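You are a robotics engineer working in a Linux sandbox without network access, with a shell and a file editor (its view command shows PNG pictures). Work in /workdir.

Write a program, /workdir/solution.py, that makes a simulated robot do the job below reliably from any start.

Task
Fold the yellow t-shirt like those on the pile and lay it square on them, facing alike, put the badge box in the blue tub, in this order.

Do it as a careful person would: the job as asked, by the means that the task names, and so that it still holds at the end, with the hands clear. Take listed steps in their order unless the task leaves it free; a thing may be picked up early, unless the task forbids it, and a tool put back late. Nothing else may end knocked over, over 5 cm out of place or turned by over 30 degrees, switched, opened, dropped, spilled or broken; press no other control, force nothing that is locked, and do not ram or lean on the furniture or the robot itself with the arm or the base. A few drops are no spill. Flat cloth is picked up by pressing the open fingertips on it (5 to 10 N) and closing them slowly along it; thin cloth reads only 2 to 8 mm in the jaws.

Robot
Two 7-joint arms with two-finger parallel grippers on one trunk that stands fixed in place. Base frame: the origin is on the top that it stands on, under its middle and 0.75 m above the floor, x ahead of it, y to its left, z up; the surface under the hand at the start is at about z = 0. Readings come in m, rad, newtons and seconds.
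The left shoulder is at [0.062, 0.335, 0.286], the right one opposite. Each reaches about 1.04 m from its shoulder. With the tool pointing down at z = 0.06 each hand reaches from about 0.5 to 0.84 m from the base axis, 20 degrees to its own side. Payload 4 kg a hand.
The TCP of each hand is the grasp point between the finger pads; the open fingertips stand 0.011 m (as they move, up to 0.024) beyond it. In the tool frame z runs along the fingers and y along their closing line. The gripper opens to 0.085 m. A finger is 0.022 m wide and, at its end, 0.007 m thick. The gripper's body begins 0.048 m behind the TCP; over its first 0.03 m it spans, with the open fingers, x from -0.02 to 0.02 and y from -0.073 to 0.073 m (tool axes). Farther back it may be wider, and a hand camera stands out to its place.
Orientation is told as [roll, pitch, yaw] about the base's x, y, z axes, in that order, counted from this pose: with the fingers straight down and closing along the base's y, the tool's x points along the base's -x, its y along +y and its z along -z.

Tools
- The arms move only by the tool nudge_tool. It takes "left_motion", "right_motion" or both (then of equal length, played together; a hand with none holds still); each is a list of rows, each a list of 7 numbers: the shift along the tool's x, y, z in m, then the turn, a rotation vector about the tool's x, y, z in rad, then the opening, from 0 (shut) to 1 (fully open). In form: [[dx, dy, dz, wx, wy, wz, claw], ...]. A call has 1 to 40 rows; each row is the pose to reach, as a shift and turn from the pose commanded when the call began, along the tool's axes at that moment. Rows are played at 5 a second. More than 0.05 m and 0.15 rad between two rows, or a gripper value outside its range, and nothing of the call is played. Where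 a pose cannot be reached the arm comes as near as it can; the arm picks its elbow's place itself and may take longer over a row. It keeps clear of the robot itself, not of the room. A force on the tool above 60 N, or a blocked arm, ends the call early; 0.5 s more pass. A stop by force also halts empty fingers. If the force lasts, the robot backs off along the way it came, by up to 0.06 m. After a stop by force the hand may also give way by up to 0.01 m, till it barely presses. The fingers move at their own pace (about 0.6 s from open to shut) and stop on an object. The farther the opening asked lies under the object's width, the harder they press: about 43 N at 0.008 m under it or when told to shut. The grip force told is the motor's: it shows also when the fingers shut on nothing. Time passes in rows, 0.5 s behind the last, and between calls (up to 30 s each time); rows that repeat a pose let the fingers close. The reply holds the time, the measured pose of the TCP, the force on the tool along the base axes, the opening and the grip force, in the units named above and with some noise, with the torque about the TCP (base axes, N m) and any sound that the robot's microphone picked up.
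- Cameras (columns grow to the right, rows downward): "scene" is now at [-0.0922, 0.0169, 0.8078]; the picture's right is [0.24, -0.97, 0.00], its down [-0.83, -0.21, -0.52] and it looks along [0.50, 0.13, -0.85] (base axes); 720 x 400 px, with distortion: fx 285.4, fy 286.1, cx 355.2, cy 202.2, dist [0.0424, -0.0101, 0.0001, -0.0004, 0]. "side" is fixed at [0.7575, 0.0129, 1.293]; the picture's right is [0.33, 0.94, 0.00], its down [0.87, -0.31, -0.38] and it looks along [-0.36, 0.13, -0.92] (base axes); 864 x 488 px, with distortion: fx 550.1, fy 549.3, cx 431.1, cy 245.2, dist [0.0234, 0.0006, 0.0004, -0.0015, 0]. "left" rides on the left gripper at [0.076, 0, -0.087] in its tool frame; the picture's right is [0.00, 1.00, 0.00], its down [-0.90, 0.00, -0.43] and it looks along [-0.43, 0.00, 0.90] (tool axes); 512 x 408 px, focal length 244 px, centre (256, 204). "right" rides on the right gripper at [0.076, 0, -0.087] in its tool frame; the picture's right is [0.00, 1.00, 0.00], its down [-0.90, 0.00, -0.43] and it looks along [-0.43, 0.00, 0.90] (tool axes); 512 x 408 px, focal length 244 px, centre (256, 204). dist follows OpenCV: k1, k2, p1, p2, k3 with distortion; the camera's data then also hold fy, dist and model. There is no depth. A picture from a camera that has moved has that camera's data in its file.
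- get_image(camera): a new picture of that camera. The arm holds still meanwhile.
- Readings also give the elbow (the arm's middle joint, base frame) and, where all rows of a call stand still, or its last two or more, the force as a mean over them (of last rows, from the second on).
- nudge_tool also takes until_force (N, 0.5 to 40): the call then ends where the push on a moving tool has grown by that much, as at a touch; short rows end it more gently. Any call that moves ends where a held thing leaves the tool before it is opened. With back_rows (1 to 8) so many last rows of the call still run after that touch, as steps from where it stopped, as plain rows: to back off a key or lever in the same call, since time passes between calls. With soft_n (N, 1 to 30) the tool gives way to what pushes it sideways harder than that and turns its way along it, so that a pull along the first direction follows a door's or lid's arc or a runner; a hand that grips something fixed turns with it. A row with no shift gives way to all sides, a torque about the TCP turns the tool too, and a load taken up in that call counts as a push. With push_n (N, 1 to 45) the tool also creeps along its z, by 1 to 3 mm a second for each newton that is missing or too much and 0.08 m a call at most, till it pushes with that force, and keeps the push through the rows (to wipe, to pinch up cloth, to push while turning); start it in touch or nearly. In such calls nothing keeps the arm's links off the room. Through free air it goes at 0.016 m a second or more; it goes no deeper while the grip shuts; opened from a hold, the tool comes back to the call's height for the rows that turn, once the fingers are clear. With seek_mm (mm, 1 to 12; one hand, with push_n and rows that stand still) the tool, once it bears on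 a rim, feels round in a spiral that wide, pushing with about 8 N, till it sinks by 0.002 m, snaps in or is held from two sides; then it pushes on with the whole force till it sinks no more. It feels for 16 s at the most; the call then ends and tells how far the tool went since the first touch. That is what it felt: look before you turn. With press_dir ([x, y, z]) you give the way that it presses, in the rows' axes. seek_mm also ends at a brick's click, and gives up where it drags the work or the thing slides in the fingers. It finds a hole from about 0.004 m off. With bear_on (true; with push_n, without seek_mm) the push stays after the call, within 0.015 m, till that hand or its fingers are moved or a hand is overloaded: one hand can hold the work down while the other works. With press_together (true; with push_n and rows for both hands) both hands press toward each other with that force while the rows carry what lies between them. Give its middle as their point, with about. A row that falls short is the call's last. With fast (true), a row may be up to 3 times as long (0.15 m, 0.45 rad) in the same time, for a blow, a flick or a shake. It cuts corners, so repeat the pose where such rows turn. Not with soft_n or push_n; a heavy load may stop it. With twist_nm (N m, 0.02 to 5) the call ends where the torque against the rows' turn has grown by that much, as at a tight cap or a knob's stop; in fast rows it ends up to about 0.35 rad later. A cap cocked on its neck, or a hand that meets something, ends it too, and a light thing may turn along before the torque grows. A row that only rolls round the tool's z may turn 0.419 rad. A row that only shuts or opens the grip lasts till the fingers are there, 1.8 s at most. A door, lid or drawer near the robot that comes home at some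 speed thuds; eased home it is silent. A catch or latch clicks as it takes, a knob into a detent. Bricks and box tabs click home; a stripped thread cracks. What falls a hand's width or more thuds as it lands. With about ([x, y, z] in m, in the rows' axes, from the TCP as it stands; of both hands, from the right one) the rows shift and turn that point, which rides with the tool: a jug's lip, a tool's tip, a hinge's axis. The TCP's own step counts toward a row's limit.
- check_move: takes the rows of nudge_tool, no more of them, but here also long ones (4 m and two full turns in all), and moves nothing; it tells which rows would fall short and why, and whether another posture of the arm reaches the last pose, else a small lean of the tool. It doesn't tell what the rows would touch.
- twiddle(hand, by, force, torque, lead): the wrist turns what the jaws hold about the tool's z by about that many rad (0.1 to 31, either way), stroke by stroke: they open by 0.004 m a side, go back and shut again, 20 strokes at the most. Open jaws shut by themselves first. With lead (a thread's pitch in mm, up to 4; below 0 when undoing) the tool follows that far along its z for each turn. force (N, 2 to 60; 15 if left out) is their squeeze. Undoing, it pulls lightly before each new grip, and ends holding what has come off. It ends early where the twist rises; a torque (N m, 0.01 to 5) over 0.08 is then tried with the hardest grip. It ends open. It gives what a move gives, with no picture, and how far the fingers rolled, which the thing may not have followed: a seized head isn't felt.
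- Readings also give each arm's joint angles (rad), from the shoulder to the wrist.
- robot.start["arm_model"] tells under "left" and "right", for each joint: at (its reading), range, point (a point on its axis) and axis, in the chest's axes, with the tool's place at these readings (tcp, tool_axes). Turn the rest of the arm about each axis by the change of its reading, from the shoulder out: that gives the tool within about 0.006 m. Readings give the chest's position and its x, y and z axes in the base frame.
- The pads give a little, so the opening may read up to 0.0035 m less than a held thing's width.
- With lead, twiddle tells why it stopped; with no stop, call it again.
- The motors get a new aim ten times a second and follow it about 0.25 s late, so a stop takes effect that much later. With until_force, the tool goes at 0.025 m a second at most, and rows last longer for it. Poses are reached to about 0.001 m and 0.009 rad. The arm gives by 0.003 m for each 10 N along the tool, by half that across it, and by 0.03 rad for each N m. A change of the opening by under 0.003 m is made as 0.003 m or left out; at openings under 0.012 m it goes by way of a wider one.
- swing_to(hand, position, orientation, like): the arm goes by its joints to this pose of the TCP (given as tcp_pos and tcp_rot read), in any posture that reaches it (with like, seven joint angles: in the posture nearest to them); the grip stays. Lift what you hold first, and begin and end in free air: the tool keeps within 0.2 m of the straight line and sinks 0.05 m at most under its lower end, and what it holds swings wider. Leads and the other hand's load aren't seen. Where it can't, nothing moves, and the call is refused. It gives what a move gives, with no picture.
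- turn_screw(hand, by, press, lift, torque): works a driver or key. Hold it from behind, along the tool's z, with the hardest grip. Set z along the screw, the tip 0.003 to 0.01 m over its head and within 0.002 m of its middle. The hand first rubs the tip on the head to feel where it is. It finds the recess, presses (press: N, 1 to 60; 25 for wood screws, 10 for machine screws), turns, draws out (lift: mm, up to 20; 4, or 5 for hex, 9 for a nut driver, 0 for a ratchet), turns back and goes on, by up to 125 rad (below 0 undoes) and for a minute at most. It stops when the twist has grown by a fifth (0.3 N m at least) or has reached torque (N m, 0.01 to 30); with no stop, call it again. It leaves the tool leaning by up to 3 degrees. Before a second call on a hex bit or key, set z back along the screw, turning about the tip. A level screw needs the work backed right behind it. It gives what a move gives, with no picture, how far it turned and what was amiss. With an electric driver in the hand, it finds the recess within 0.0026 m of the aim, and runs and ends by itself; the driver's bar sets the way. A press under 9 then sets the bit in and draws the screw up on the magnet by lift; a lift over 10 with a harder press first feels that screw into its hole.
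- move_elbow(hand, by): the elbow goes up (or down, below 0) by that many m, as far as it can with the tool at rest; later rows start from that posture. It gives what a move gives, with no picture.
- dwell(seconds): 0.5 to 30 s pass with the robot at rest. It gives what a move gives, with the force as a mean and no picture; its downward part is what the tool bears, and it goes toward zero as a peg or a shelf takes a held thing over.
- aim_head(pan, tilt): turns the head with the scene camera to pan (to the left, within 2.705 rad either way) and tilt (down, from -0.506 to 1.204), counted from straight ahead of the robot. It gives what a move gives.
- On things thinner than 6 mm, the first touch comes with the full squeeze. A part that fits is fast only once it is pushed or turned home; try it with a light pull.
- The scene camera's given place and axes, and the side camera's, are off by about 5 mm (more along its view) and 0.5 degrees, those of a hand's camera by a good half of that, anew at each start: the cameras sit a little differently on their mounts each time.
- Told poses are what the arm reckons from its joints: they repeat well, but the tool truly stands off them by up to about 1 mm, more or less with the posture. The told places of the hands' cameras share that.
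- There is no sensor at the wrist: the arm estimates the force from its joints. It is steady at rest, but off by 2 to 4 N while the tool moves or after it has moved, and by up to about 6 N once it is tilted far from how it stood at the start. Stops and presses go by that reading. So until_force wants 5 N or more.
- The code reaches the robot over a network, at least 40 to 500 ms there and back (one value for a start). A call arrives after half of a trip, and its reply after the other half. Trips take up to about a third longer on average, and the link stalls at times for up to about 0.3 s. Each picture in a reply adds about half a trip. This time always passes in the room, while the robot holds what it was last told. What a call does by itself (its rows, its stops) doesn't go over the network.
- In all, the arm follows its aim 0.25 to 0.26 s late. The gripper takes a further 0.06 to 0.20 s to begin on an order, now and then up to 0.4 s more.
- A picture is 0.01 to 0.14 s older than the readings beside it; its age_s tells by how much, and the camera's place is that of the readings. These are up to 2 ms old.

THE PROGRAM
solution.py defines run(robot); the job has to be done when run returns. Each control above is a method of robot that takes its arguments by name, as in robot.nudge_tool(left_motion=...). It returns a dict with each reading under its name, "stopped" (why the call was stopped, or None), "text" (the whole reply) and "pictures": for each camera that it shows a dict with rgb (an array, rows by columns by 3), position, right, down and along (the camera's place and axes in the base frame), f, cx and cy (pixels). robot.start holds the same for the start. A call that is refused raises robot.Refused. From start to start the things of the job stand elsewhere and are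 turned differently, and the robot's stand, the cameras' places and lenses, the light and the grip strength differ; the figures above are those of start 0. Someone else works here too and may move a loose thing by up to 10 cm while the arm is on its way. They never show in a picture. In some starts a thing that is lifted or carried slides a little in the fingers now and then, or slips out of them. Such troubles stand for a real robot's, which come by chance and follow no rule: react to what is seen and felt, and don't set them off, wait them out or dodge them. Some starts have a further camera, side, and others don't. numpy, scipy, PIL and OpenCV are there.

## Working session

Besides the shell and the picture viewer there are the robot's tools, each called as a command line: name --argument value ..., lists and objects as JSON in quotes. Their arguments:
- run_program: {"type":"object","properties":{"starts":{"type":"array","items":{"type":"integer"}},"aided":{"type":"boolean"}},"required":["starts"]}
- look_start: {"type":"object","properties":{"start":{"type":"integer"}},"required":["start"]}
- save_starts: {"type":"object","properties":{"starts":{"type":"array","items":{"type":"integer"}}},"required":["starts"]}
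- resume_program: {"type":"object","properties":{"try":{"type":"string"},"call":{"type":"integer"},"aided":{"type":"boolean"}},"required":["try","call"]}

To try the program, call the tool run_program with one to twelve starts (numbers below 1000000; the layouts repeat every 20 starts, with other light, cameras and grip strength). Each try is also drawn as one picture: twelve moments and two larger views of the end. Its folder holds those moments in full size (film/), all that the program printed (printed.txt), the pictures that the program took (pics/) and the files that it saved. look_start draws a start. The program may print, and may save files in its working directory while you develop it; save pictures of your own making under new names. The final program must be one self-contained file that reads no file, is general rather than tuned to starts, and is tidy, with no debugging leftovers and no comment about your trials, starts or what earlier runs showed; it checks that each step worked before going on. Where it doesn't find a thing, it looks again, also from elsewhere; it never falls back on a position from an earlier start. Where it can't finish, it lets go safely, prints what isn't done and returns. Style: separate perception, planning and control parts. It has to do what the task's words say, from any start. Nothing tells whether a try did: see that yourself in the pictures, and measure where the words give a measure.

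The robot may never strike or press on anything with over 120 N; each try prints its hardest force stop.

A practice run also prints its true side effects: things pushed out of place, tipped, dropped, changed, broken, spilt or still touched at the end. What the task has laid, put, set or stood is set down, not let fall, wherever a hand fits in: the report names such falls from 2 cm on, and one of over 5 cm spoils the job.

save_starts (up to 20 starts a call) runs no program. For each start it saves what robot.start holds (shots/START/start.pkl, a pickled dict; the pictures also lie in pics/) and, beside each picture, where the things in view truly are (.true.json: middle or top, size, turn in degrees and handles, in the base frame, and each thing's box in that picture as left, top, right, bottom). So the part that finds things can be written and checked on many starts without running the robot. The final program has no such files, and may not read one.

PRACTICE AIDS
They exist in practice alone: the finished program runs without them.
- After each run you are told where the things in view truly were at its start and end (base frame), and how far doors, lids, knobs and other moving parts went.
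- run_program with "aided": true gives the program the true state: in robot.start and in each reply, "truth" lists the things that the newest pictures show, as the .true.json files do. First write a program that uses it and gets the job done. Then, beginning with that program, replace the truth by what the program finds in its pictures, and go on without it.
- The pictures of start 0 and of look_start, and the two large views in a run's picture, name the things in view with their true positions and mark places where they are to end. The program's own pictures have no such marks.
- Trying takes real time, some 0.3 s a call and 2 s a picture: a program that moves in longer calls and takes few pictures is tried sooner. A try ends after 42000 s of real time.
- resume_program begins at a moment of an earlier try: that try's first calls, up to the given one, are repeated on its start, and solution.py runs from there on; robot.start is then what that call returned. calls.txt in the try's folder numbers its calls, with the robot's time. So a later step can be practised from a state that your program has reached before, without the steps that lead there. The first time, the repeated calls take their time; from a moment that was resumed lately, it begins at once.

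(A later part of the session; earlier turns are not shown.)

View /workdir/dev/m_side0.png

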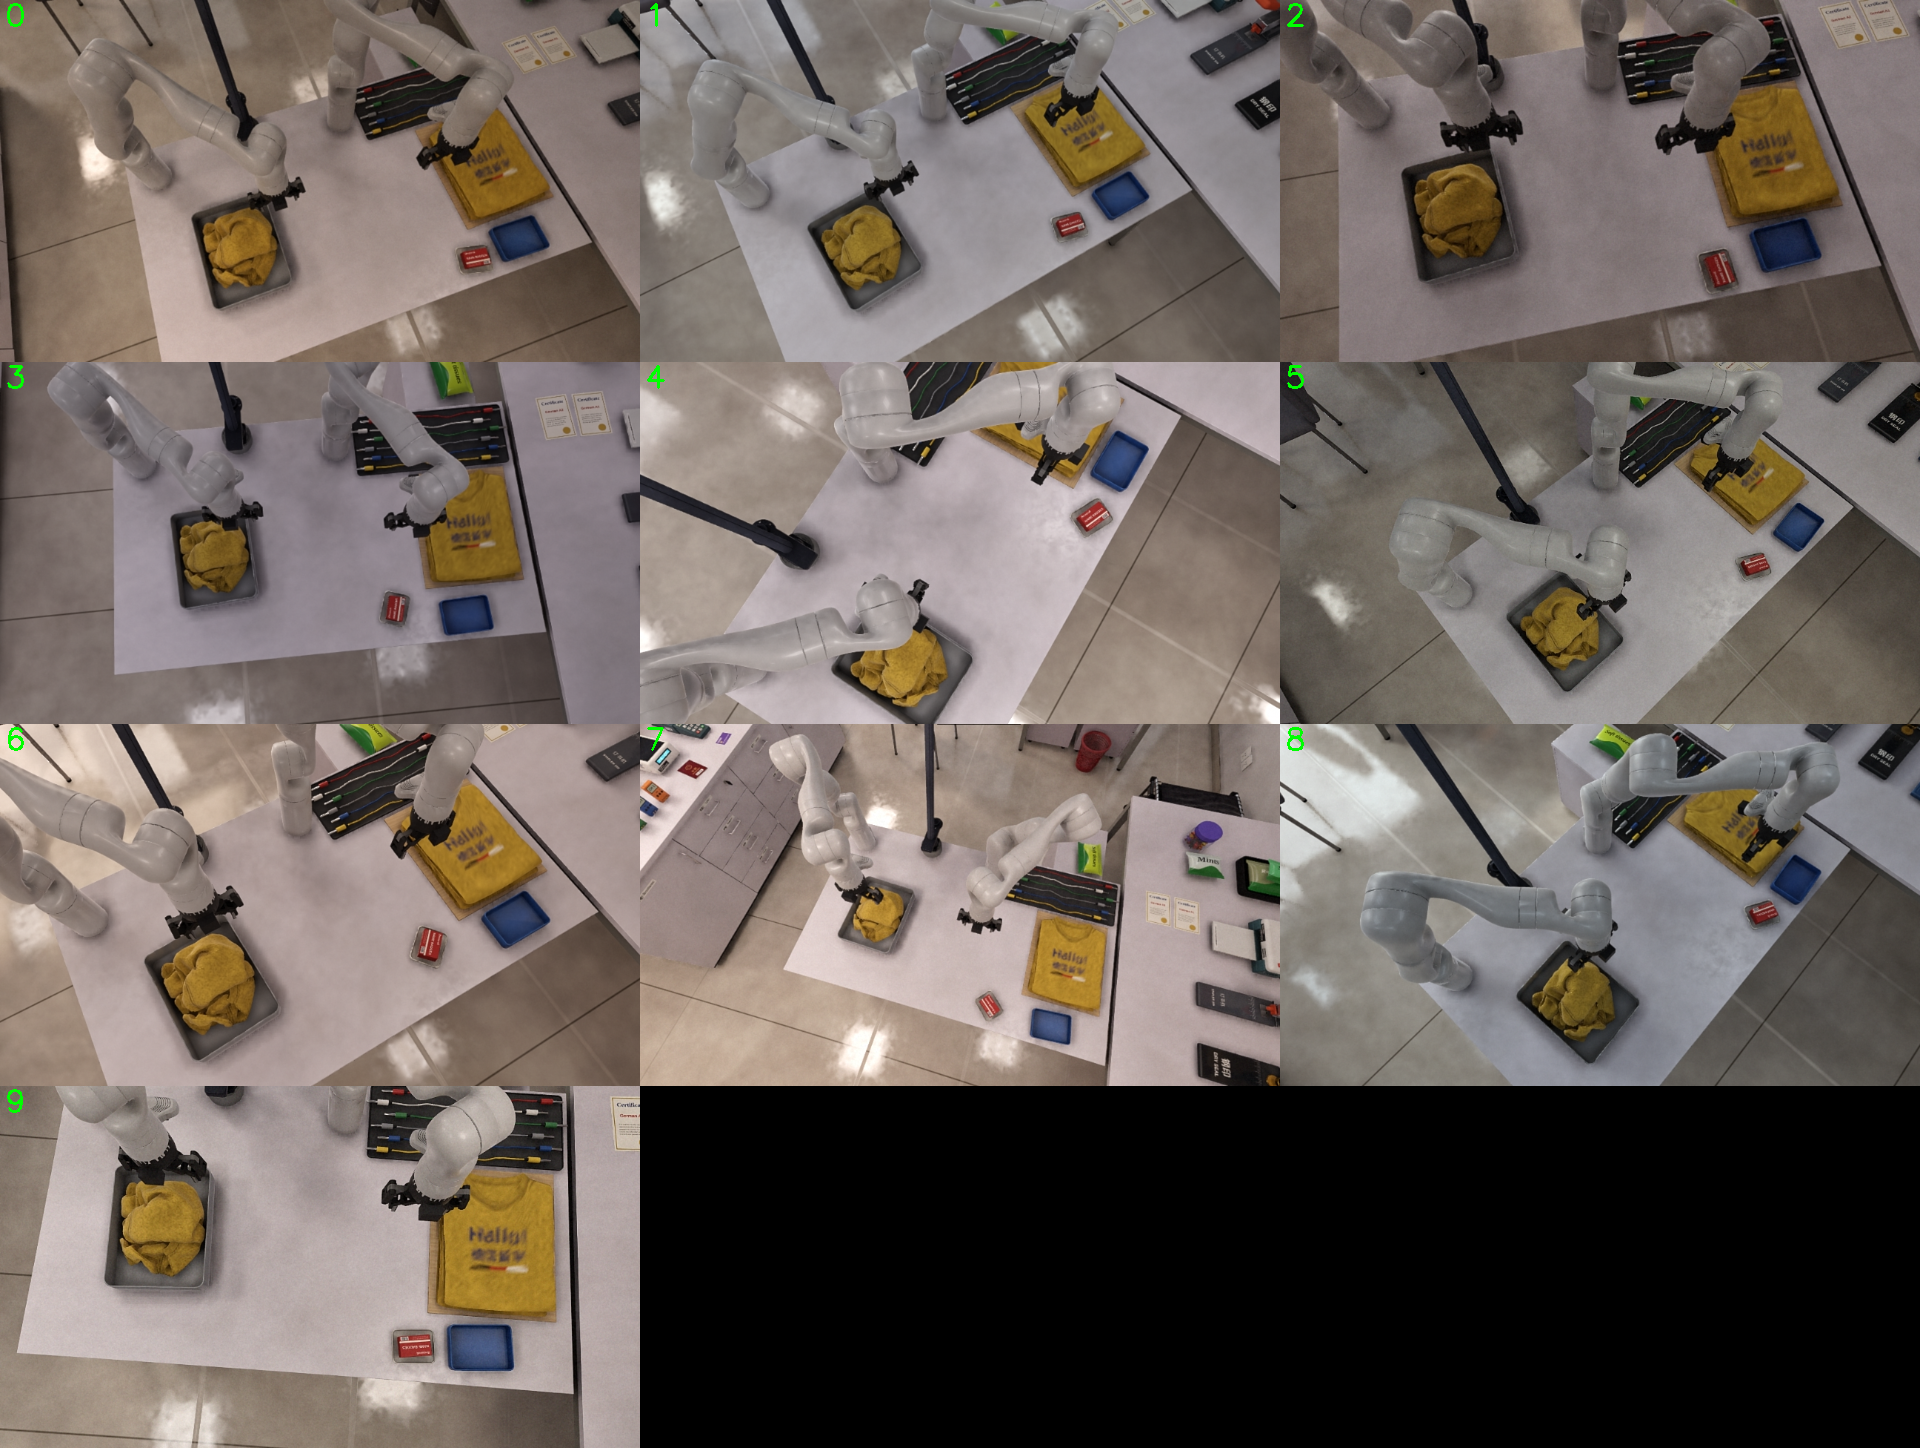

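View /workdir/dev/m_side1.png

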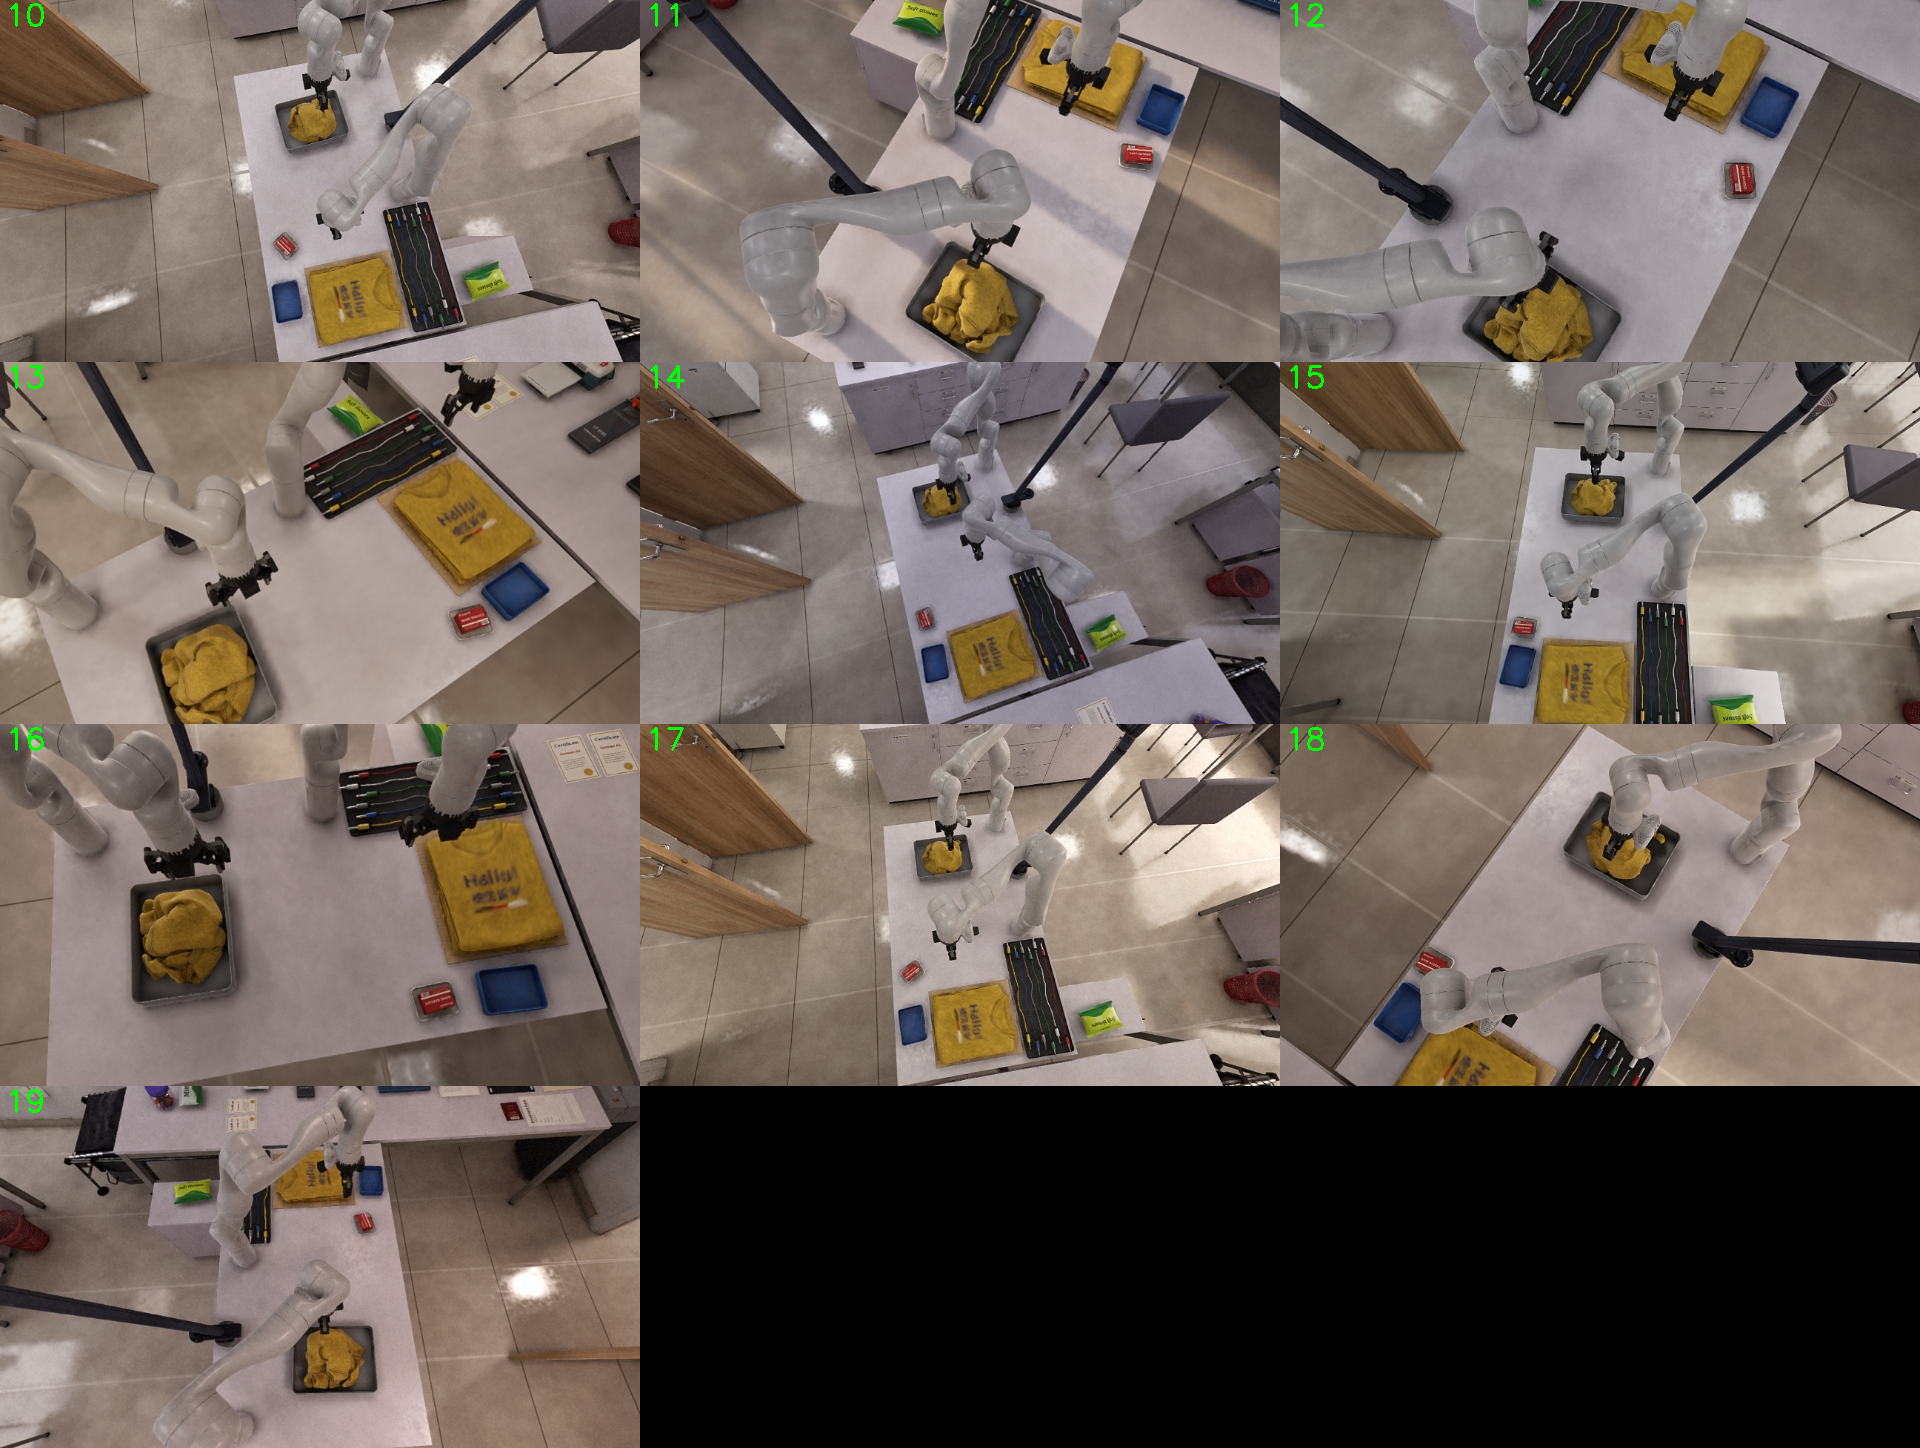

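```bash
cd /workdir; cat > solution.py <<'E'
import numpy as np, time, os, sys
from scipy.spatial.transform import Rotation as Rot
R0=np.diag([-1.,1,-1])
def rpy(r=0,p=0,y=0): return Rot.from_euler('xyz',[r,p,y]).as_matrix()@R0
class Arms:
    def __init__(s,robot):
        s.r=robot; s.last=robot.start
        s.p={h:np.array(s.last[h+'_tcp_pos']) for h in('left','right')}
        s.R={h:rpy(*s.last[h+'_tcp_rot']) for h in('left','right')}
        s.g={h:min(1,s.last[h+'_width']/0.085) for h in('left','right')}
    def sync(s,h):
        s.p[h]=np.array(s.last[h+'_tcp_pos']); s.R[h]=rpy(*s.last[h+'_tcp_rot'])
    def move(s,step=0.045,hold=0,**kw):
        goals={h:kw.pop(h) for h in('left','right') if h in kw}
        n=1; d={}
        for h,(p,R,g) in goals.items():
            p=s.p[h] if p is None else np.array(p,float); R=s.R[h] if R is None else R; g=s.g[h] if g is None else g
            dp=s.R[h].T@(p-s.p[h]); w=Rot.from_matrix(s.R[h].T@R).as_rotvec()
            n=max(n,int(np.ceil(np.linalg.norm(dp)/step)),int(np.ceil(np.linalg.norm(w)/0.14))); d[h]=(dp,w,g,p,R)
        a={h+'_motion':[[*map(float,dp*min(k,n)/n),*map(float,w*min(k,n)/n),g] for k in range(1,n+1+hold)] for h,(dp,w,g,p,R) in d.items()}
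        t=time.time()
        s.last=s.r.nudge_tool(**a,**kw)
        for h,(dp,w,g,p,R) in d.items():
            s.p[h],s.R[h],s.g[h]=p,R,g
            if s.last['stopped']: s.sync(h)
        print('move',n,'real',round(time.time()-t,1),'t',s.last['t'],s.last['stopped'],list(s.last['pictures']),{h:(s.last[h+'_tcp_pos'],s.last[h+'_force'],s.last[h+'_width']) for h in d})
        return s.last
def shirt(r): return [t for t in r['truth'] if t['name']=='yellow t-shirt']
def run(robot):
    print(os.getcwd(),sys.version,dir(robot))
    A=Arms(robot)
    sh=shirt(robot.start)[0]; print(sh)
    c=np.array(sh['centre'])
    A.move(right=([c[0],c[1],0.25],rpy(),1),left=([0.3,0.6,0.4],rpy(),1))
    print(A.last['text'])
    A.move(right=([c[0],c[1],0.06],None,1),step=0.03)
    A.move(right=(None,None,0),hold=3)
    A.move(right=([0.4,0.0,0.45],None,0))
    for cam in('scene','side'):
        t=time.time(); r=robot.get_image(camera=cam); print(time.time()-t,shirt(r))
    A.move(right=([0.5,0.15,0.8],rpy(0,-1.4,0.7),0))
    print(robot.aim_head(pan=0.2,tilt=0.6)['text'])
    for cam in('scene','side'):
        t=time.time(); r=robot.get_image(camera=cam); print(time.time()-t,shirt(r))
    print(r['text'])
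E
```

```text
(no output)
```

run_program --starts '[0]' --aided true

```text
start 0: the program ran to its end; ended at 18 s after 10 calls; force stops 0; side effects: fair tee is still touched; picture: runs/003_start0/film.png
truly, at the start (base frame, m): yellow t-shirt middle [0.398, -0.129, 0.05], its own corners (two of the hem, then the upper outer ends) [[0.357, -0.226, 0.006], [0.374, -0.195, 0.006], [0.438, -0.226, 0.035], [0.425, -0.224, 0.008]], the middle of its top edge [0.42, -0.07, 0.083], 13% lying open; badge box middle [0.669, 0.55, 0.019], turned 81.0 degrees; fair tub top [0.657, 0.706, 0.004], turned 88.0 degrees; shirt basket middle [0.404, -0.125, 0.03], turned 90.0 degrees; folded yellow t-shirt middle [0.376, 0.734, 0.035], turned 93.0 degrees; helper tray middle [0.669, 0.55, 0.005], turned 77.0 degrees; folded yellow t-shirt middle [0.372, 0.728, 0.015], turned 90.0 degrees; yellow plug middle [0.147, 0.425, 0.012], turned -91.0 degrees; shirt board middle [0.378, 0.732, 0.003], turned 91.0 degrees
truly, at the end (base frame, m): yellow t-shirt middle [0.542, 0.18, 0.742], its own corners (two of the hem, then the upper outer ends) [[0.574, 0.229, 0.458], [0.615, 0.213, 0.611], [0.653, 0.166, 0.748], [0.595, 0.139, 0.752]], the middle of its top edge [0.558, 0.215, 0.796], 9% lying open; badge box middle [0.669, 0.55, 0.019], turned 81.0 degrees; fair tub top [0.657, 0.706, 0.004], turned 88.0 degrees; folded yellow t-shirt middle [0.376, 0.734, 0.035], turned 93.0 degrees; folded yellow t-shirt middle [0.372, 0.728, 0.015], turned 90.0 degrees; yellow lead middle [0.147, 0.635, 0.007]; shirt board middle [0.378, 0.732, 0.003], turned 91.0 degrees; blue lead middle [0.113, 0.665, 0.007]
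0.0605], [-0.1, -0.4, 3.9], 0.0852)}
move 1 real 183.4 t 8.2 None [] {'right': ([0.3987, -0.1294, 0.0618], [1.8, -0.4, 6.8], 0.018)}
move 10 real 146.1 t 11.2 None [] {'right': ([0.3992, -0.0001, 0.4507], [-1.3, -0.9, -2.2], 0.0173)}
13.190847635269165 [{'name': 'yellow t-shirt', 'centre': [0.4, -0.001, 0.365], 'corners': [[0.322, 0.068, 0.406], [0.334, -0.057, 0.343], [0.508, -0.052, 0.311], [0.54, 0.022, 0.345]], 'top_z': 0.488, 'own_corners': [[0.352, -0.038, 0.1], [0.406, -0.018, 0.2], [0.502, -0.053, 0.296], [0.41, -0.056, 0.35]], 'lies_open': 0.09, 'neck': [0.446, 0.019, 0.369]}]
19.359321355819702 [{'name': 'yellow t-shirt', 'centre': [0.4, 0.0, 0.364], 'corners': [[0.322, 0.067, 0.406], [0.334, -0.057, 0.342], [0.509, -0.053, 0.311], [0.541, 0.022, 0.345]], 'top_z': 0.488, 'own_corners': [[0.351, -0.035, 0.099], [0.407, -0.017, 0.2], [0.504, -0.053, 0.296], [0.41, -0.056, 0.349]], 'lies_open': 0.09, 'neck': [0.446, 0.019, 0.368]}]
move 11 real 187.1 t 15.8 None [] {'right': ([0.5004, 0.1504, 0.7992], [-0.4, 2.0, -0.7], 0.0163)}
t: 17.4
left_tcp_pos: [0.3005, 0.5998, 0.4001]
left_tcp_rot: [0.0, -0.002, 0.0]
left_force: [-0.4, -1.4, -0.9]
left_wrist_torque: [0.23, 0.02, -0.28]
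left_width: 0.0852
left_grip_force: 0.1
left_joint angles: [0.07, 0.159, 1.11, 1.466, -0.143, 1.604, -2.112]
left_elbow: [0.133, 0.334, 0.7001]
right_tcp_pos: [0.5002, 0.1501, 0.799]
right_tcp_rot: [-0.021, -1.398, 0.719]
right_force: [-0.1, 0.2, -1.3]
right_wrist_torque: [0.14, -0.18, -0.28]
right_width: 0.0163
right_grip_force: 36.5
right_joint angles: [0.866, 0.187, -0.108, 0.878, 0.419, 0.726, 2.796]
right_elbow: [0.1141, -0.275, 0.6989]
chest position: [-0.0, -0.0001, 0.2858]
chest axes: [[1.0, 0.0, 0.0], [0.0, 1.0, 0.0], [0.0, 0.0, 1.0]]
head pan, tilt: [0.199, 0.6]
16.26071858406067 [{'name': 'yellow t-shirt', 'centre': [0.542, 0.18, 0.742], 'corners': [[0.626, 0.243, 0.799], [0.464, 0.243, 0.727], [0.47, 0.107, 0.735], [0.631, 0.12, 0.768]], 'top_z': 0.861, 'own_corners': [[0.573, 0.227, 0.458], [0.614, 0.212, 0.611], [0.652, 0.166, 0.748], [0.595, 0.139, 0.752]], 'lies_open': 0.09, 'neck': [0.558, 0.214, 0.796]}]
20.4821138381958 [{'name': 'yellow t-shirt', 'centre': [0.542, 0.18, 0.742], 'corners': [[0.626, 0.243, 0.799], [0.464, 0.243, 0.727], [0.47, 0.107, 0.734], [0.631, 0.12, 0.768]], 'top_z': 0.861, 'own_corners': [[0.576, 0.232, 0.459], [0.615, 0.213, 0.612], [0.653, 0.166, 0.748], [0.595, 0.139, 0.752]], 'lies_open': 0.09, 'neck': [0.558, 0.214, 0.796]}]
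taken
```

```bash
cd /workdir; cat runs/003_start0/printed.txt | cut -c1-400 | head -40; ls -R runs/003_start0; cat runs/003_start0/calls.txt
```

```text
/workdir/runs/003_start0 3.13.15 (main, Aug  5 2026, 12:25:43) [GCC 15.3.0] ['Refused', '__class__', '__copy__', '__deepcopy__', '__delattr__', '__dict__', '__dir__', '__doc__', '__eq__', '__firstlineno__', '__format__', '__ge__', '__getattr__', '__getattribute__', '__getstate__', '__gt__', '__hash__', '__init__', '__init_subclass__', '__le__', '__lt__', '__module__', '__ne__', '__new__', '__reduc
{'name': 'yellow t-shirt', 'centre': [0.398, -0.129, 0.05], 'corners': [[0.311, -0.043, 0.073], [0.297, -0.224, 0.019], [0.493, -0.209, 0.009], [0.515, -0.082, 0.013]], 'top_z': 0.145, 'own_corners': [[0.357, -0.226, 0.006], [0.374, -0.195, 0.006], [0.438, -0.226, 0.035], [0.425, -0.224, 0.008]], 'lies_open': 0.13, 'neck': [0.42, -0.07, 0.083]}
move 5 real 8.3 t 2.4 None [] {'left': ([0.3005, 0.5998, 0.4002], [-0.3, -1.4, -0.7], 0.0852), 'right': ([0.3979, -0.1288, 0.2499], [0.2, -1.0, 1.8], 0.0852)}
t: 2.4
left_tcp_pos: [0.3005, 0.5998, 0.4002]
left_tcp_rot: [0.0, -0.002, 0.0]
left_force: [-0.3, -1.4, -0.7]
left_wrist_torque: [0.23, 0.03, -0.29]
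left_width: 0.0852
left_grip_force: 0.1
left_joint angles: [0.07, 0.159, 1.11, 1.466, -0.143, 1.604, -2.112]
left_elbow: [0.1329, 0.3341, 0.6999]
right_tcp_pos: [0.3979, -0.1288, 0.2499]
right_tcp_rot: [0.0, 0.0, 0.0]
right_force: [0.2, -1.0, 1.8]
right_wrist_torque: [0.24, 0.24, -0.04]
right_width: 0.0852
right_grip_force: 0.1
right_joint angles: [0.525, 0.26, -0.01, 1.747, 0.003, 1.134, 2.606]
right_elbow: [0.157, -0.2799, 0.6922]
left joints allow a turn about the tool's z of: [5.236, -1.745]
right joints allow a turn about the tool's z of: [6.283, -0.524]
chest position: [-0.0, -0.0001, 0.2858]
chest axes: [[1.0, 0.0, 0.0], [0.0, 1.0, 0.0], [0.0, 0.0, 1.0]]
head pan, tilt: [0.244, 1.026]
move 7 real 34.6 t 4.6 None [] {'right': ([0.3981, -0.1291, 0.0605], [-0.1, -0.4, 3.9], 0.0852)}
move 1 real 183.4 t 8.2 None [] {'right': ([0.3987, -0.1294, 0.0618], [1.8, -0.4, 6.8], 0.018)}
move 10 real 146.1 t 11.2 None [] {'right': ([0.3992, -0.0001, 0.4507], [-1.3, -0.9, -2.2], 0.0173)}
13.190847635269165 [{'name': 'yellow t-shirt', 'centre': [0.4, -0.001, 0.365], 'corners': [[0.322, 0.068, 0.406], [0.334, -0.057, 0.343], [0.508, -0.052, 0.311], [0.54, 0.022, 0.345]], 'top_z': 0.488, 'own_corners': [[0.352, -0.038, 0.1], [0.406, -0.018, 0.2], [0.502, -0.053, 0.296], [0.41, -0.056, 0.35]], 'lies_open': 0.09, 'neck': [0.446, 0.019, 0.369]}]
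19.359321355819702 [{'name': 'yellow t-shirt', 'centre': [0.4, 0.0, 0.364], 'corners': [[0.322, 0.067, 0.406], [0.334, -0.057, 0.342], [0.509, -0.053, 0.311], [0.541, 0.022, 0.345]], 'top_z': 0.488, 'own_corners': [[0.351, -0.035, 0.099], [0.407, -0.017, 0.2], [0.504, -0.053, 0.296], [0.41, -0.056, 0.349]], 'lies_open': 0.09, 'neck': [0.446, 0.019, 0.368]}]
move 11 real 187.1 t 15.8 None [] {'right': ([0.5004, 0.1504, 0.7992], [-0.4, 2.0, -0.7], 0.0163)}
t: 17.4
left_tcp_pos: [0.3005, 0.5998, 0.4001]
left_tcp_rot: [0.0, -0.002, 0.0]
left_force: [-0.4, -1.4, -0.9]
left_wrist_torque: [0.23, 0.02, -0.28]
left_width: 0.0852
left_grip_force: 0.1
left_joint angles: [0.07, 0.159, 1.11, 1.466, -0.143, 1.604, -2.112]
left_elbow: [0.133, 0.334, 0.7001]
runs/003_start0:
calls.txt
film
film.png
pics
printed.txt
solution.py

runs/003_start0/film:
00_0s.png
01_0s.png
02_8s.png
03_8s.png
04_11s.png
05_11s.png
06_17s.png
07_17s.png
08_18s.png
09_18s.png
10_18s.png
11_18s.png

runs/003_start0/pics:
000_left.json
000_left.png
000_right.json
000_right.png
000_scene.json
000_scene.png
000_side.json
000_side.png
006_scene.json
006_scene.png
007_side.json
007_side.png
011_scene.json
011_scene.png
012_side.json
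012_side.png
1 2.4 s nudge_tool
2 4.6 s nudge_tool
3 8.2 s nudge_tool
4 11.2 s nudge_tool
5 11.5 s get_image
6 11.9 s get_image
7 15.8 s nudge_tool
8 17.4 s aim_head
9 17.6 s get_image
10 18.0 s get_image
```

View /workdir/runs/003_start0/film.png

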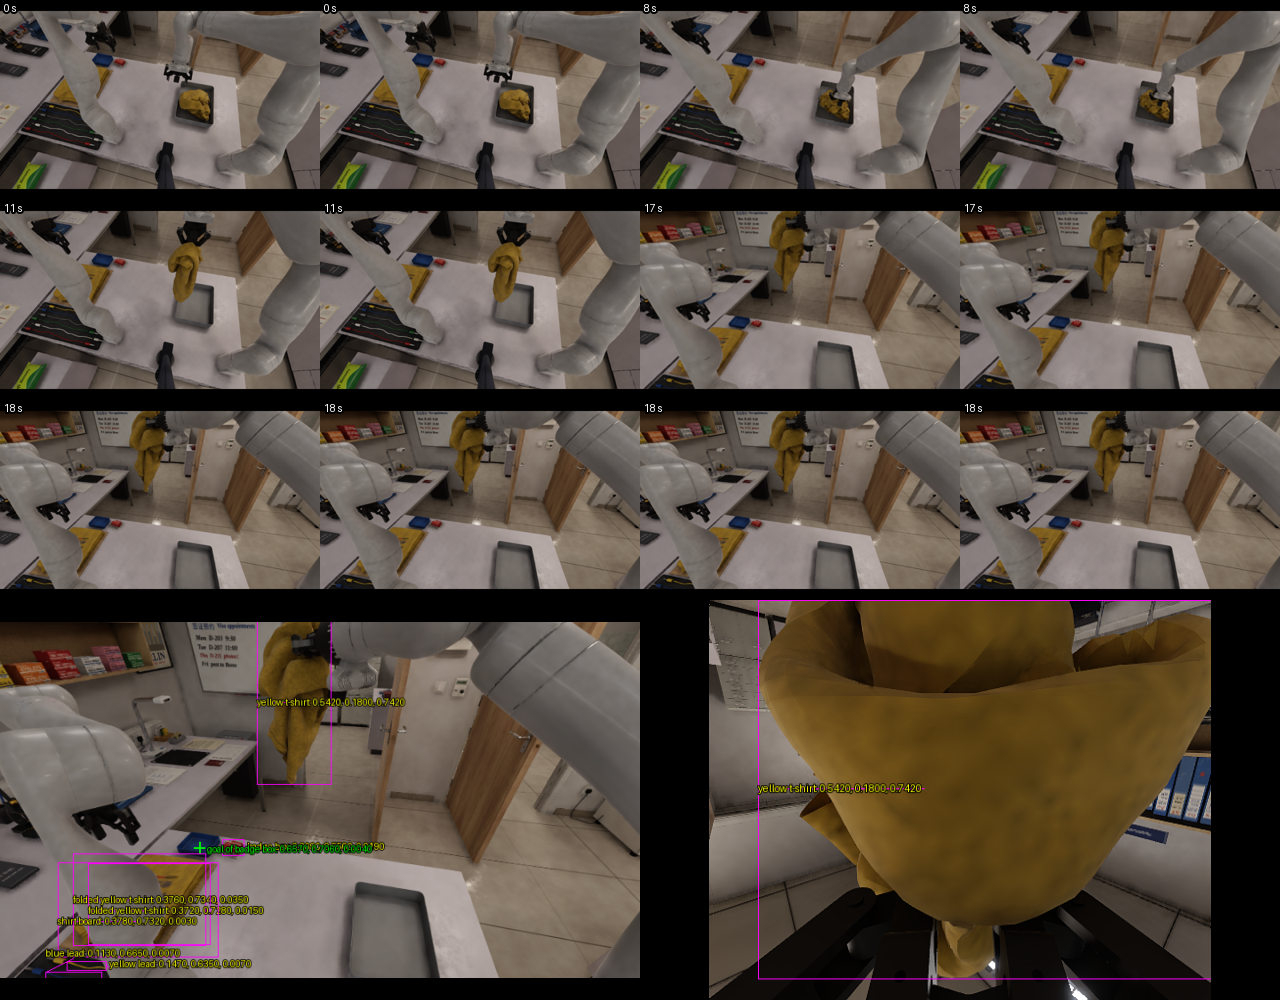

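```bash
cd /workdir; which gcc g++ cc clang tcc rustc go as ld make node java; python3 - <<'E'
import pkgutil
print(sorted(m.name for m in pkgutil.iter_modules() if 'site-packages' in str(getattr(m.module_finder,'path',''))))
E
lscpu | head -30; df -h /workdir /tmp; ls -la --time-style=full-iso runs/003_start0 runs/003_start0/pics
```

```text
['OpenGL', 'PIL', 'absl', 'etils', 'fsspec', 'glfw', 'importlib_resources', 'mujoco', 'numpy', 'scipy', 'typing_extensions', 'zipp']
Filesystem      Size  Used Avail Use% Mounted on
/dev/vda        252G  1.5G   80G   2% /
/dev/vda        252G  1.5G   80G   2% /
runs/003_start0:
total 984
drwxr-xr-x 4 agent agent   4096 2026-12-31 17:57:11.667470075 +0000 .
drwxr-xr-x 4 agent agent   4096 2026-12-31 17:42:40.051509218 +0000 ..
-rw-r--r-- 1 agent agent    192 1970-01-01 00:00:00.000000000 +0000 calls.txt
drwxr-xr-x 2 agent agent   4096 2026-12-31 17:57:11.655470075 +0000 film
-rw-r--r-- 1 agent agent 974771 1970-01-01 00:00:00.000000000 +0000 film.png
drwxr-xr-x 2 agent agent   4096 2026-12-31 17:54:26.553358657 +0000 pics
-rw-r--r-- 1 agent agent   4477 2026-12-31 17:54:26.571477489 +0000 printed.txt
-rw-r--r-- 1 agent agent   2400 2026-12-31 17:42:40.056222810 +0000 solution.py

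runs/003_start0/pics:
total 3548
drwxr-xr-x 2 agent agent   4096 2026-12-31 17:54:26.553358657 +0000 .
drwxr-xr-x 4 agent agent   4096 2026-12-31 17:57:11.667470075 +0000 ..
-rw-r--r-- 1 agent agent    196 1970-01-01 00:00:00.000000000 +0000 000_left.json
-rw-r--r-- 1 agent agent 215800 1970-01-01 00:00:00.000000000 +0000 000_left.png
-rw-r--r-- 1 agent agent    196 1970-01-01 00:00:00.000000000 +0000 000_right.json
-rw-r--r-- 1 agent agent 313754 1970-01-01 00:00:00.000000000 +0000 000_right.png
-rw-r--r-- 1 agent agent    277 1970-01-01 00:00:00.000000000 +0000 000_scene.json
-rw-r--r-- 1 agent agent 441175 1970-01-01 00:00:00.000000000 +0000 000_scene.png
-rw-r--r-- 1 agent agent    273 1970-01-01 00:00:00.000000000 +0000 000_side.json
-rw-r--r-- 1 agent agent 575547 1970-01-01 00:00:00.000000000 +0000 000_side.png
-rw-r--r-- 1 agent agent    277 1970-01-01 00:00:00.000000000 +0000 006_scene.json
-rw-r--r-- 1 agent agent 439737 1970-01-01 00:00:00.000000000 +0000 006_scene.png
-rw-r--r-- 1 agent agent    273 1970-01-01 00:00:00.000000000 +0000 007_side.json
-rw-r--r-- 1 agent agent 573583 1970-01-01 00:00:00.000000000 +0000 007_side.png
-rw-r--r-- 1 agent agent    277 1970-01-01 00:00:00.000000000 +0000 011_scene.json
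-rw-r--r-- 1 agent agent 441602 1970-01-01 00:00:00.000000000 +0000 011_scene.png
-rw-r--r-- 1 agent agent    273 1970-01-01 00:00:00.000000000 +0000 012_side.json
-rw-r--r-- 1 agent agent 575086 1970-01-01 00:00:00.000000000 +0000 012_side.pngwhich: no gcc in (/usr/local/sbin:/usr/local/bin:/usr/sbin:/usr/bin:/sbin:/bin)
which: no g++ in (/usr/local/sbin:/usr/local/bin:/usr/sbin:/usr/bin:/sbin:/bin)
which: no cc in (/usr/local/sbin:/usr/local/bin:/usr/sbin:/usr/bin:/sbin:/bin)
which: no clang in (/usr/local/sbin:/usr/local/bin:/usr/sbin:/usr/bin:/sbin:/bin)
which: no tcc in (/usr/local/sbin:/usr/local/bin:/usr/sbin:/usr/bin:/sbin:/bin)
which: no rustc in (/usr/local/sbin:/usr/local/bin:/usr/sbin:/usr/bin:/sbin:/bin)
which: no go in (/usr/local/sbin:/usr/local/bin:/usr/sbin:/usr/bin:/sbin:/bin)
which: no as in (/usr/local/sbin:/usr/local/bin:/usr/sbin:/usr/bin:/sbin:/bin)
which: no ld in (/usr/local/sbin:/usr/local/bin:/usr/sbin:/usr/bin:/sbin:/bin)
which: no make in (/usr/local/sbin:/usr/local/bin:/usr/sbin:/usr/bin:/sbin:/bin)
which: no node in (/usr/local/sbin:/usr/local/bin:/usr/sbin:/usr/bin:/sbin:/bin)
which: no java in (/usr/local/sbin:/usr/local/bin:/usr/sbin:/usr/bin:/sbin:/bin)
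bash: lscpu: command not found
```

```bash
cd /workdir; cat > dev/geo.py <<'E'
import numpy as np,cv2,json,pickle
def load(path):
    p=json.load(open(path+'.json')); p['rgb']=cv2.imread(path+'.png')[...,::-1].copy(); return p
def project(p,X):
    X=np.asarray(X,float)-np.asarray(p['position'])
    z=X@np.asarray(p['along']); x=X@np.asarray(p['right'])/z; y=X@np.asarray(p['down'])/z
    if 'dist' in p:
        k1,k2,p1,p2,k3=p['dist']; r=x*x+y*y; s=1+r*(k1+r*(k2+r*k3))
        x,y=x*s+2*p1*x*y+p2*(r+2*x*x),y*s+p1*(r+2*y*y)+2*p2*x*y
    return np.stack([p['f']*x+p['cx'],p.get('fy',p['f'])*y+p['cy']],-1)
def ortho(p,x0=-0.1,x1=0.85,y0=-0.55,y1=1.0,res=0.002,z=0):
    xs=np.arange(x1,x0,-res); ys=np.arange(y1,y0,-res)
    X,Y=np.meshgrid(xs,ys,indexing='ij')
    uv=project(p,np.stack([X,Y,X*0+z],-1)).astype(np.float32)
    im=cv2.remap(p['rgb'],uv[...,0],uv[...,1],cv2.INTER_CUBIC)[...,::-1].copy()
    for x in np.arange(np.ceil(x0*10),x1*10)/10:
        r=int((x1-x)/res); cv2.line(im,(0,r),(12,r),(0,255,0),1); cv2.putText(im,'%.1f'%x,(14,r+4),0,0.4,(0,255,0),1)
        for y in np.arange(np.ceil(y0*10),y1*10)/10: cv2.circle(im,(int((y1-y)/res),r),1,(255,0,0),-1)
    for y in np.arange(np.ceil(y0*10),y1*10)/10:
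        c=int((y1-y)/res); cv2.line(im,(c,0),(c,12),(0,255,0),1); cv2.putText(im,'%.1f'%y,(c-10,24),0,0.4,(0,255,0),1)
    return im
E
cd dev; python3 -c "
from geo import *
a=ortho(load('../shots/9/pics/000_side'),res=0.0015)
b=ortho(load('../shots/13/pics/000_side'),0.13,0.62,0.53,0.93,0.0007,0.045)
b=cv2.resize(b,(int(b.shape[1]*a.shape[0]/b.shape[0]),a.shape[0]))
cv2.imwrite('v.png',np.hstack([a,b]))"
```

```text
(no output)
```

View /workdir/dev/v.png

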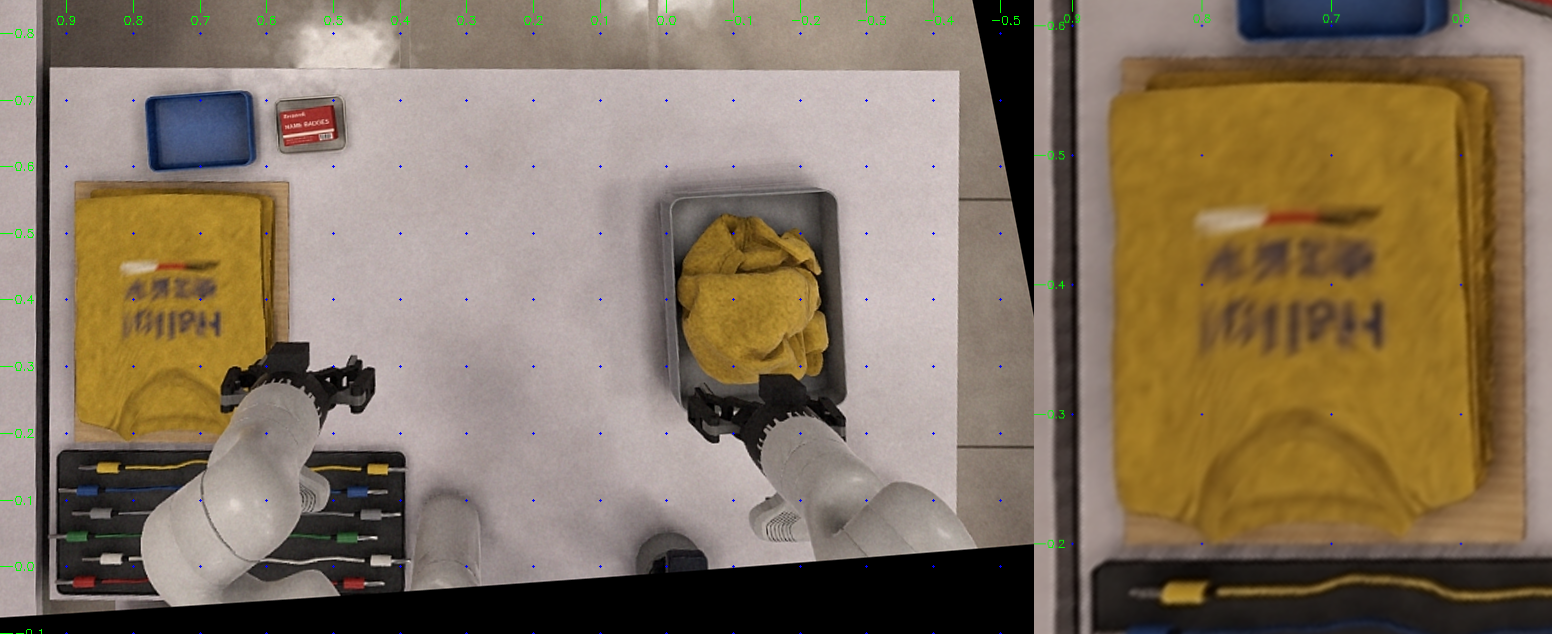

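```bash
cd /workdir/dev; cat > c1.py <<'E'
from geo import *
def samp(p,X):
    uv=project(p,X).round().astype(int); h,w=p['rgb'].shape[:2]
    ok=(uv[:,0]>=0)&(uv[:,0]<w)&(uv[:,1]>=0)&(uv[:,1]<h)
    return cv2.GaussianBlur(p['rgb'],(0,0),0.8)[uv[ok,1],uv[ok,0]].astype(float)
rng=np.random.default_rng(0)
for i in range(0,20):
    s=pickle.load(open(f'../shots/{i}/start.pkl','rb')); out=f'{i:2d} '
    for cam in('scene','right'):
        p=s['pictures'][cam]
        t=[t for t in json.load(open(f'../shots/{i}/pics/000_scene.true.json'))['things'] if t['name']=='yellow t-shirt'][0]
        c=samp(p,np.array(t['centre'])+[0,0,.04]+rng.uniform(-.05,.05,(200,3))*[1,1,0])
        w=samp(p,np.array([.5,.12,0])+rng.uniform(-.05,.05,(200,3))*[1,1,0])
        if len(c) and len(w):
            w=np.median(w,0); n=c/w
            out+=f'{cam} tab {w.astype(int)} sh {np.median(c,0).astype(int)} g/r {np.percentile(n[:,1]/n[:,0],[10,90]).round(2)} b/r {np.percentile(n[:,2]/n[:,0],[10,90]).round(2)} | '
    print(out)
E
python3 c1.py; python3 -c "
from geo import *
a=cv2.imread('../runs/003_start0/pics/011_scene.png'); b=cv2.imread('../runs/003_start0/pics/006_scene.png')
cv2.imwrite('v.png',np.hstack([cv2.resize(a[0:300,220:460],None,fx=3,fy=3,interpolation=2),cv2.resize(b[0:300,300:540],None,fx=3,fy=3,interpolation=2)]))"
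```

```text
 0 scene tab [150 138 134] sh [120  88  28] g/r [0.75 0.82] b/r [0.21 0.33] | right tab [152 139 138] sh [123  90  30] g/r [0.78 0.83] b/r [0.22 0.34] | 
 1 scene tab [171 154 154] sh [145 106  39] g/r [0.77 0.84] b/r [0.23 0.37] | right tab [166 154 159] sh [144 111  41] g/r [0.79 0.85] b/r [0.26 0.4 ] | 
 2 scene tab [147 131 129] sh [138 100  37] g/r [0.77 0.84] b/r [0.23 0.33] | right tab [129 120 123] sh [107  77  25] g/r [0.75 0.83] b/r [0.2  0.35] | 
 3 scene tab [167 157 166] sh [149 114  45] g/r [0.78 0.83] b/r [0.26 0.34] | right tab [144 137 146] sh [123  95  36] g/r [0.78 0.84] b/r [0.25 0.37] | 
 4 scene tab [150 142 149] sh [133 105  41] g/r [0.78 0.85] b/r [0.24 0.4 ] | right tab [166 154 163] sh [142 109  42] g/r [0.79 0.85] b/r [0.25 0.37] | 
 5 scene tab [143 137 140] sh [121  95  34] g/r [0.77 0.85] b/r [0.23 0.38] | right tab [177 172 176] sh [147 118  43] g/r [0.78 0.85] b/r [0.26 0.36] | 
 6 scene tab [170 156 155] sh [151 115  46] g/r [0.8  0.85] b/r [0.26 0.37] | right tab [179 164 163] sh [152 115  43] g/r [0.77 0.85] b/r [0.27 0.38] | 
 7 scene tab [194 182 179] sh [156 121  46] g/r [0.77 0.85] b/r [0.26 0.41] | right tab [217 199 195] sh [181 138  53] g/r [0.79 0.85] b/r [0.29 0.38] | 
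 8 scene tab [119 112 114] sh [110  83  29] g/r [0.78 0.83] b/r [0.23 0.32] | right tab [131 123 123] sh [106  79  26] g/r [0.77 0.82] b/r [0.22 0.34] | 
 9 scene tab [185 170 168] sh [154 117  44] g/r [0.78 0.85] b/r [0.25 0.38] | right tab [163 154 154] sh [139 108  40] g/r [0.8  0.85] b/r [0.26 0.38] | 
10 scene tab [161 151 153] sh [142 110  44] g/r [0.77 0.85] b/r [0.26 0.38] | right tab [157 154 160] sh [140 114  45] g/r [0.79 0.85] b/r [0.27 0.38] | 
11 scene tab [192 182 185] sh [185 146  61] g/r [0.81 0.86] b/r [0.28 0.39] | right tab [196 181 180] sh [144 112  44] g/r [0.78 0.86] b/r [0.27 0.39] | 
12 scene tab [161 153 157] sh [141 111  46] g/r [0.78 0.85] b/r [0.25 0.39] | right tab [165 154 155] sh [145 111  41] g/r [0.76 0.84] b/r [0.24 0.37] | 
13 scene tab [189 169 164] sh [161 118  44] g/r [0.74 0.85] b/r [0.23 0.4 ] | right tab [208 179 169] sh [185 132  46] g/r [0.77 0.85] b/r [0.25 0.39] | 
14 scene tab [156 147 156] sh [129  98  39] g/r [0.76 0.84] b/r [0.24 0.38] | right tab [160 152 156] sh [136 105  38] g/r [0.78 0.83] b/r [0.26 0.35] | 
15 scene tab [165 164 169] sh [152 126  53] g/r [0.79 0.85] b/r [0.27 0.39] | right tab [173 166 172] sh [150 120  46] g/r [0.8  0.86] b/r [0.27 0.39] | 
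16 scene tab [162 152 156] sh [145 113  42] g/r [0.79 0.85] b/r [0.27 0.35] | right tab [169 153 150] sh [144 106  37] g/r [0.78 0.85] b/r [0.25 0.38] | 
17 scene tab [170 161 161] sh [149 116  48] g/r [0.78 0.84] b/r [0.27 0.39] | right tab [169 164 166] sh [142 114  44] g/r [0.78 0.85] b/r [0.27 0.39] | 
18 scene tab [166 153 150] sh [150 114  44] g/r [0.79 0.85] b/r [0.26 0.37] | right tab [189 172 174] sh [163 122  46] g/r [0.77 0.85] b/r [0.26 0.38] | 
19 scene tab [152 136 135] sh [128  93  34] g/r [0.78 0.84] b/r [0.24 0.34] | right tab [144 134 137] sh [125  94  33] g/r [0.77 0.85] b/r [0.24 0.36] | 
```

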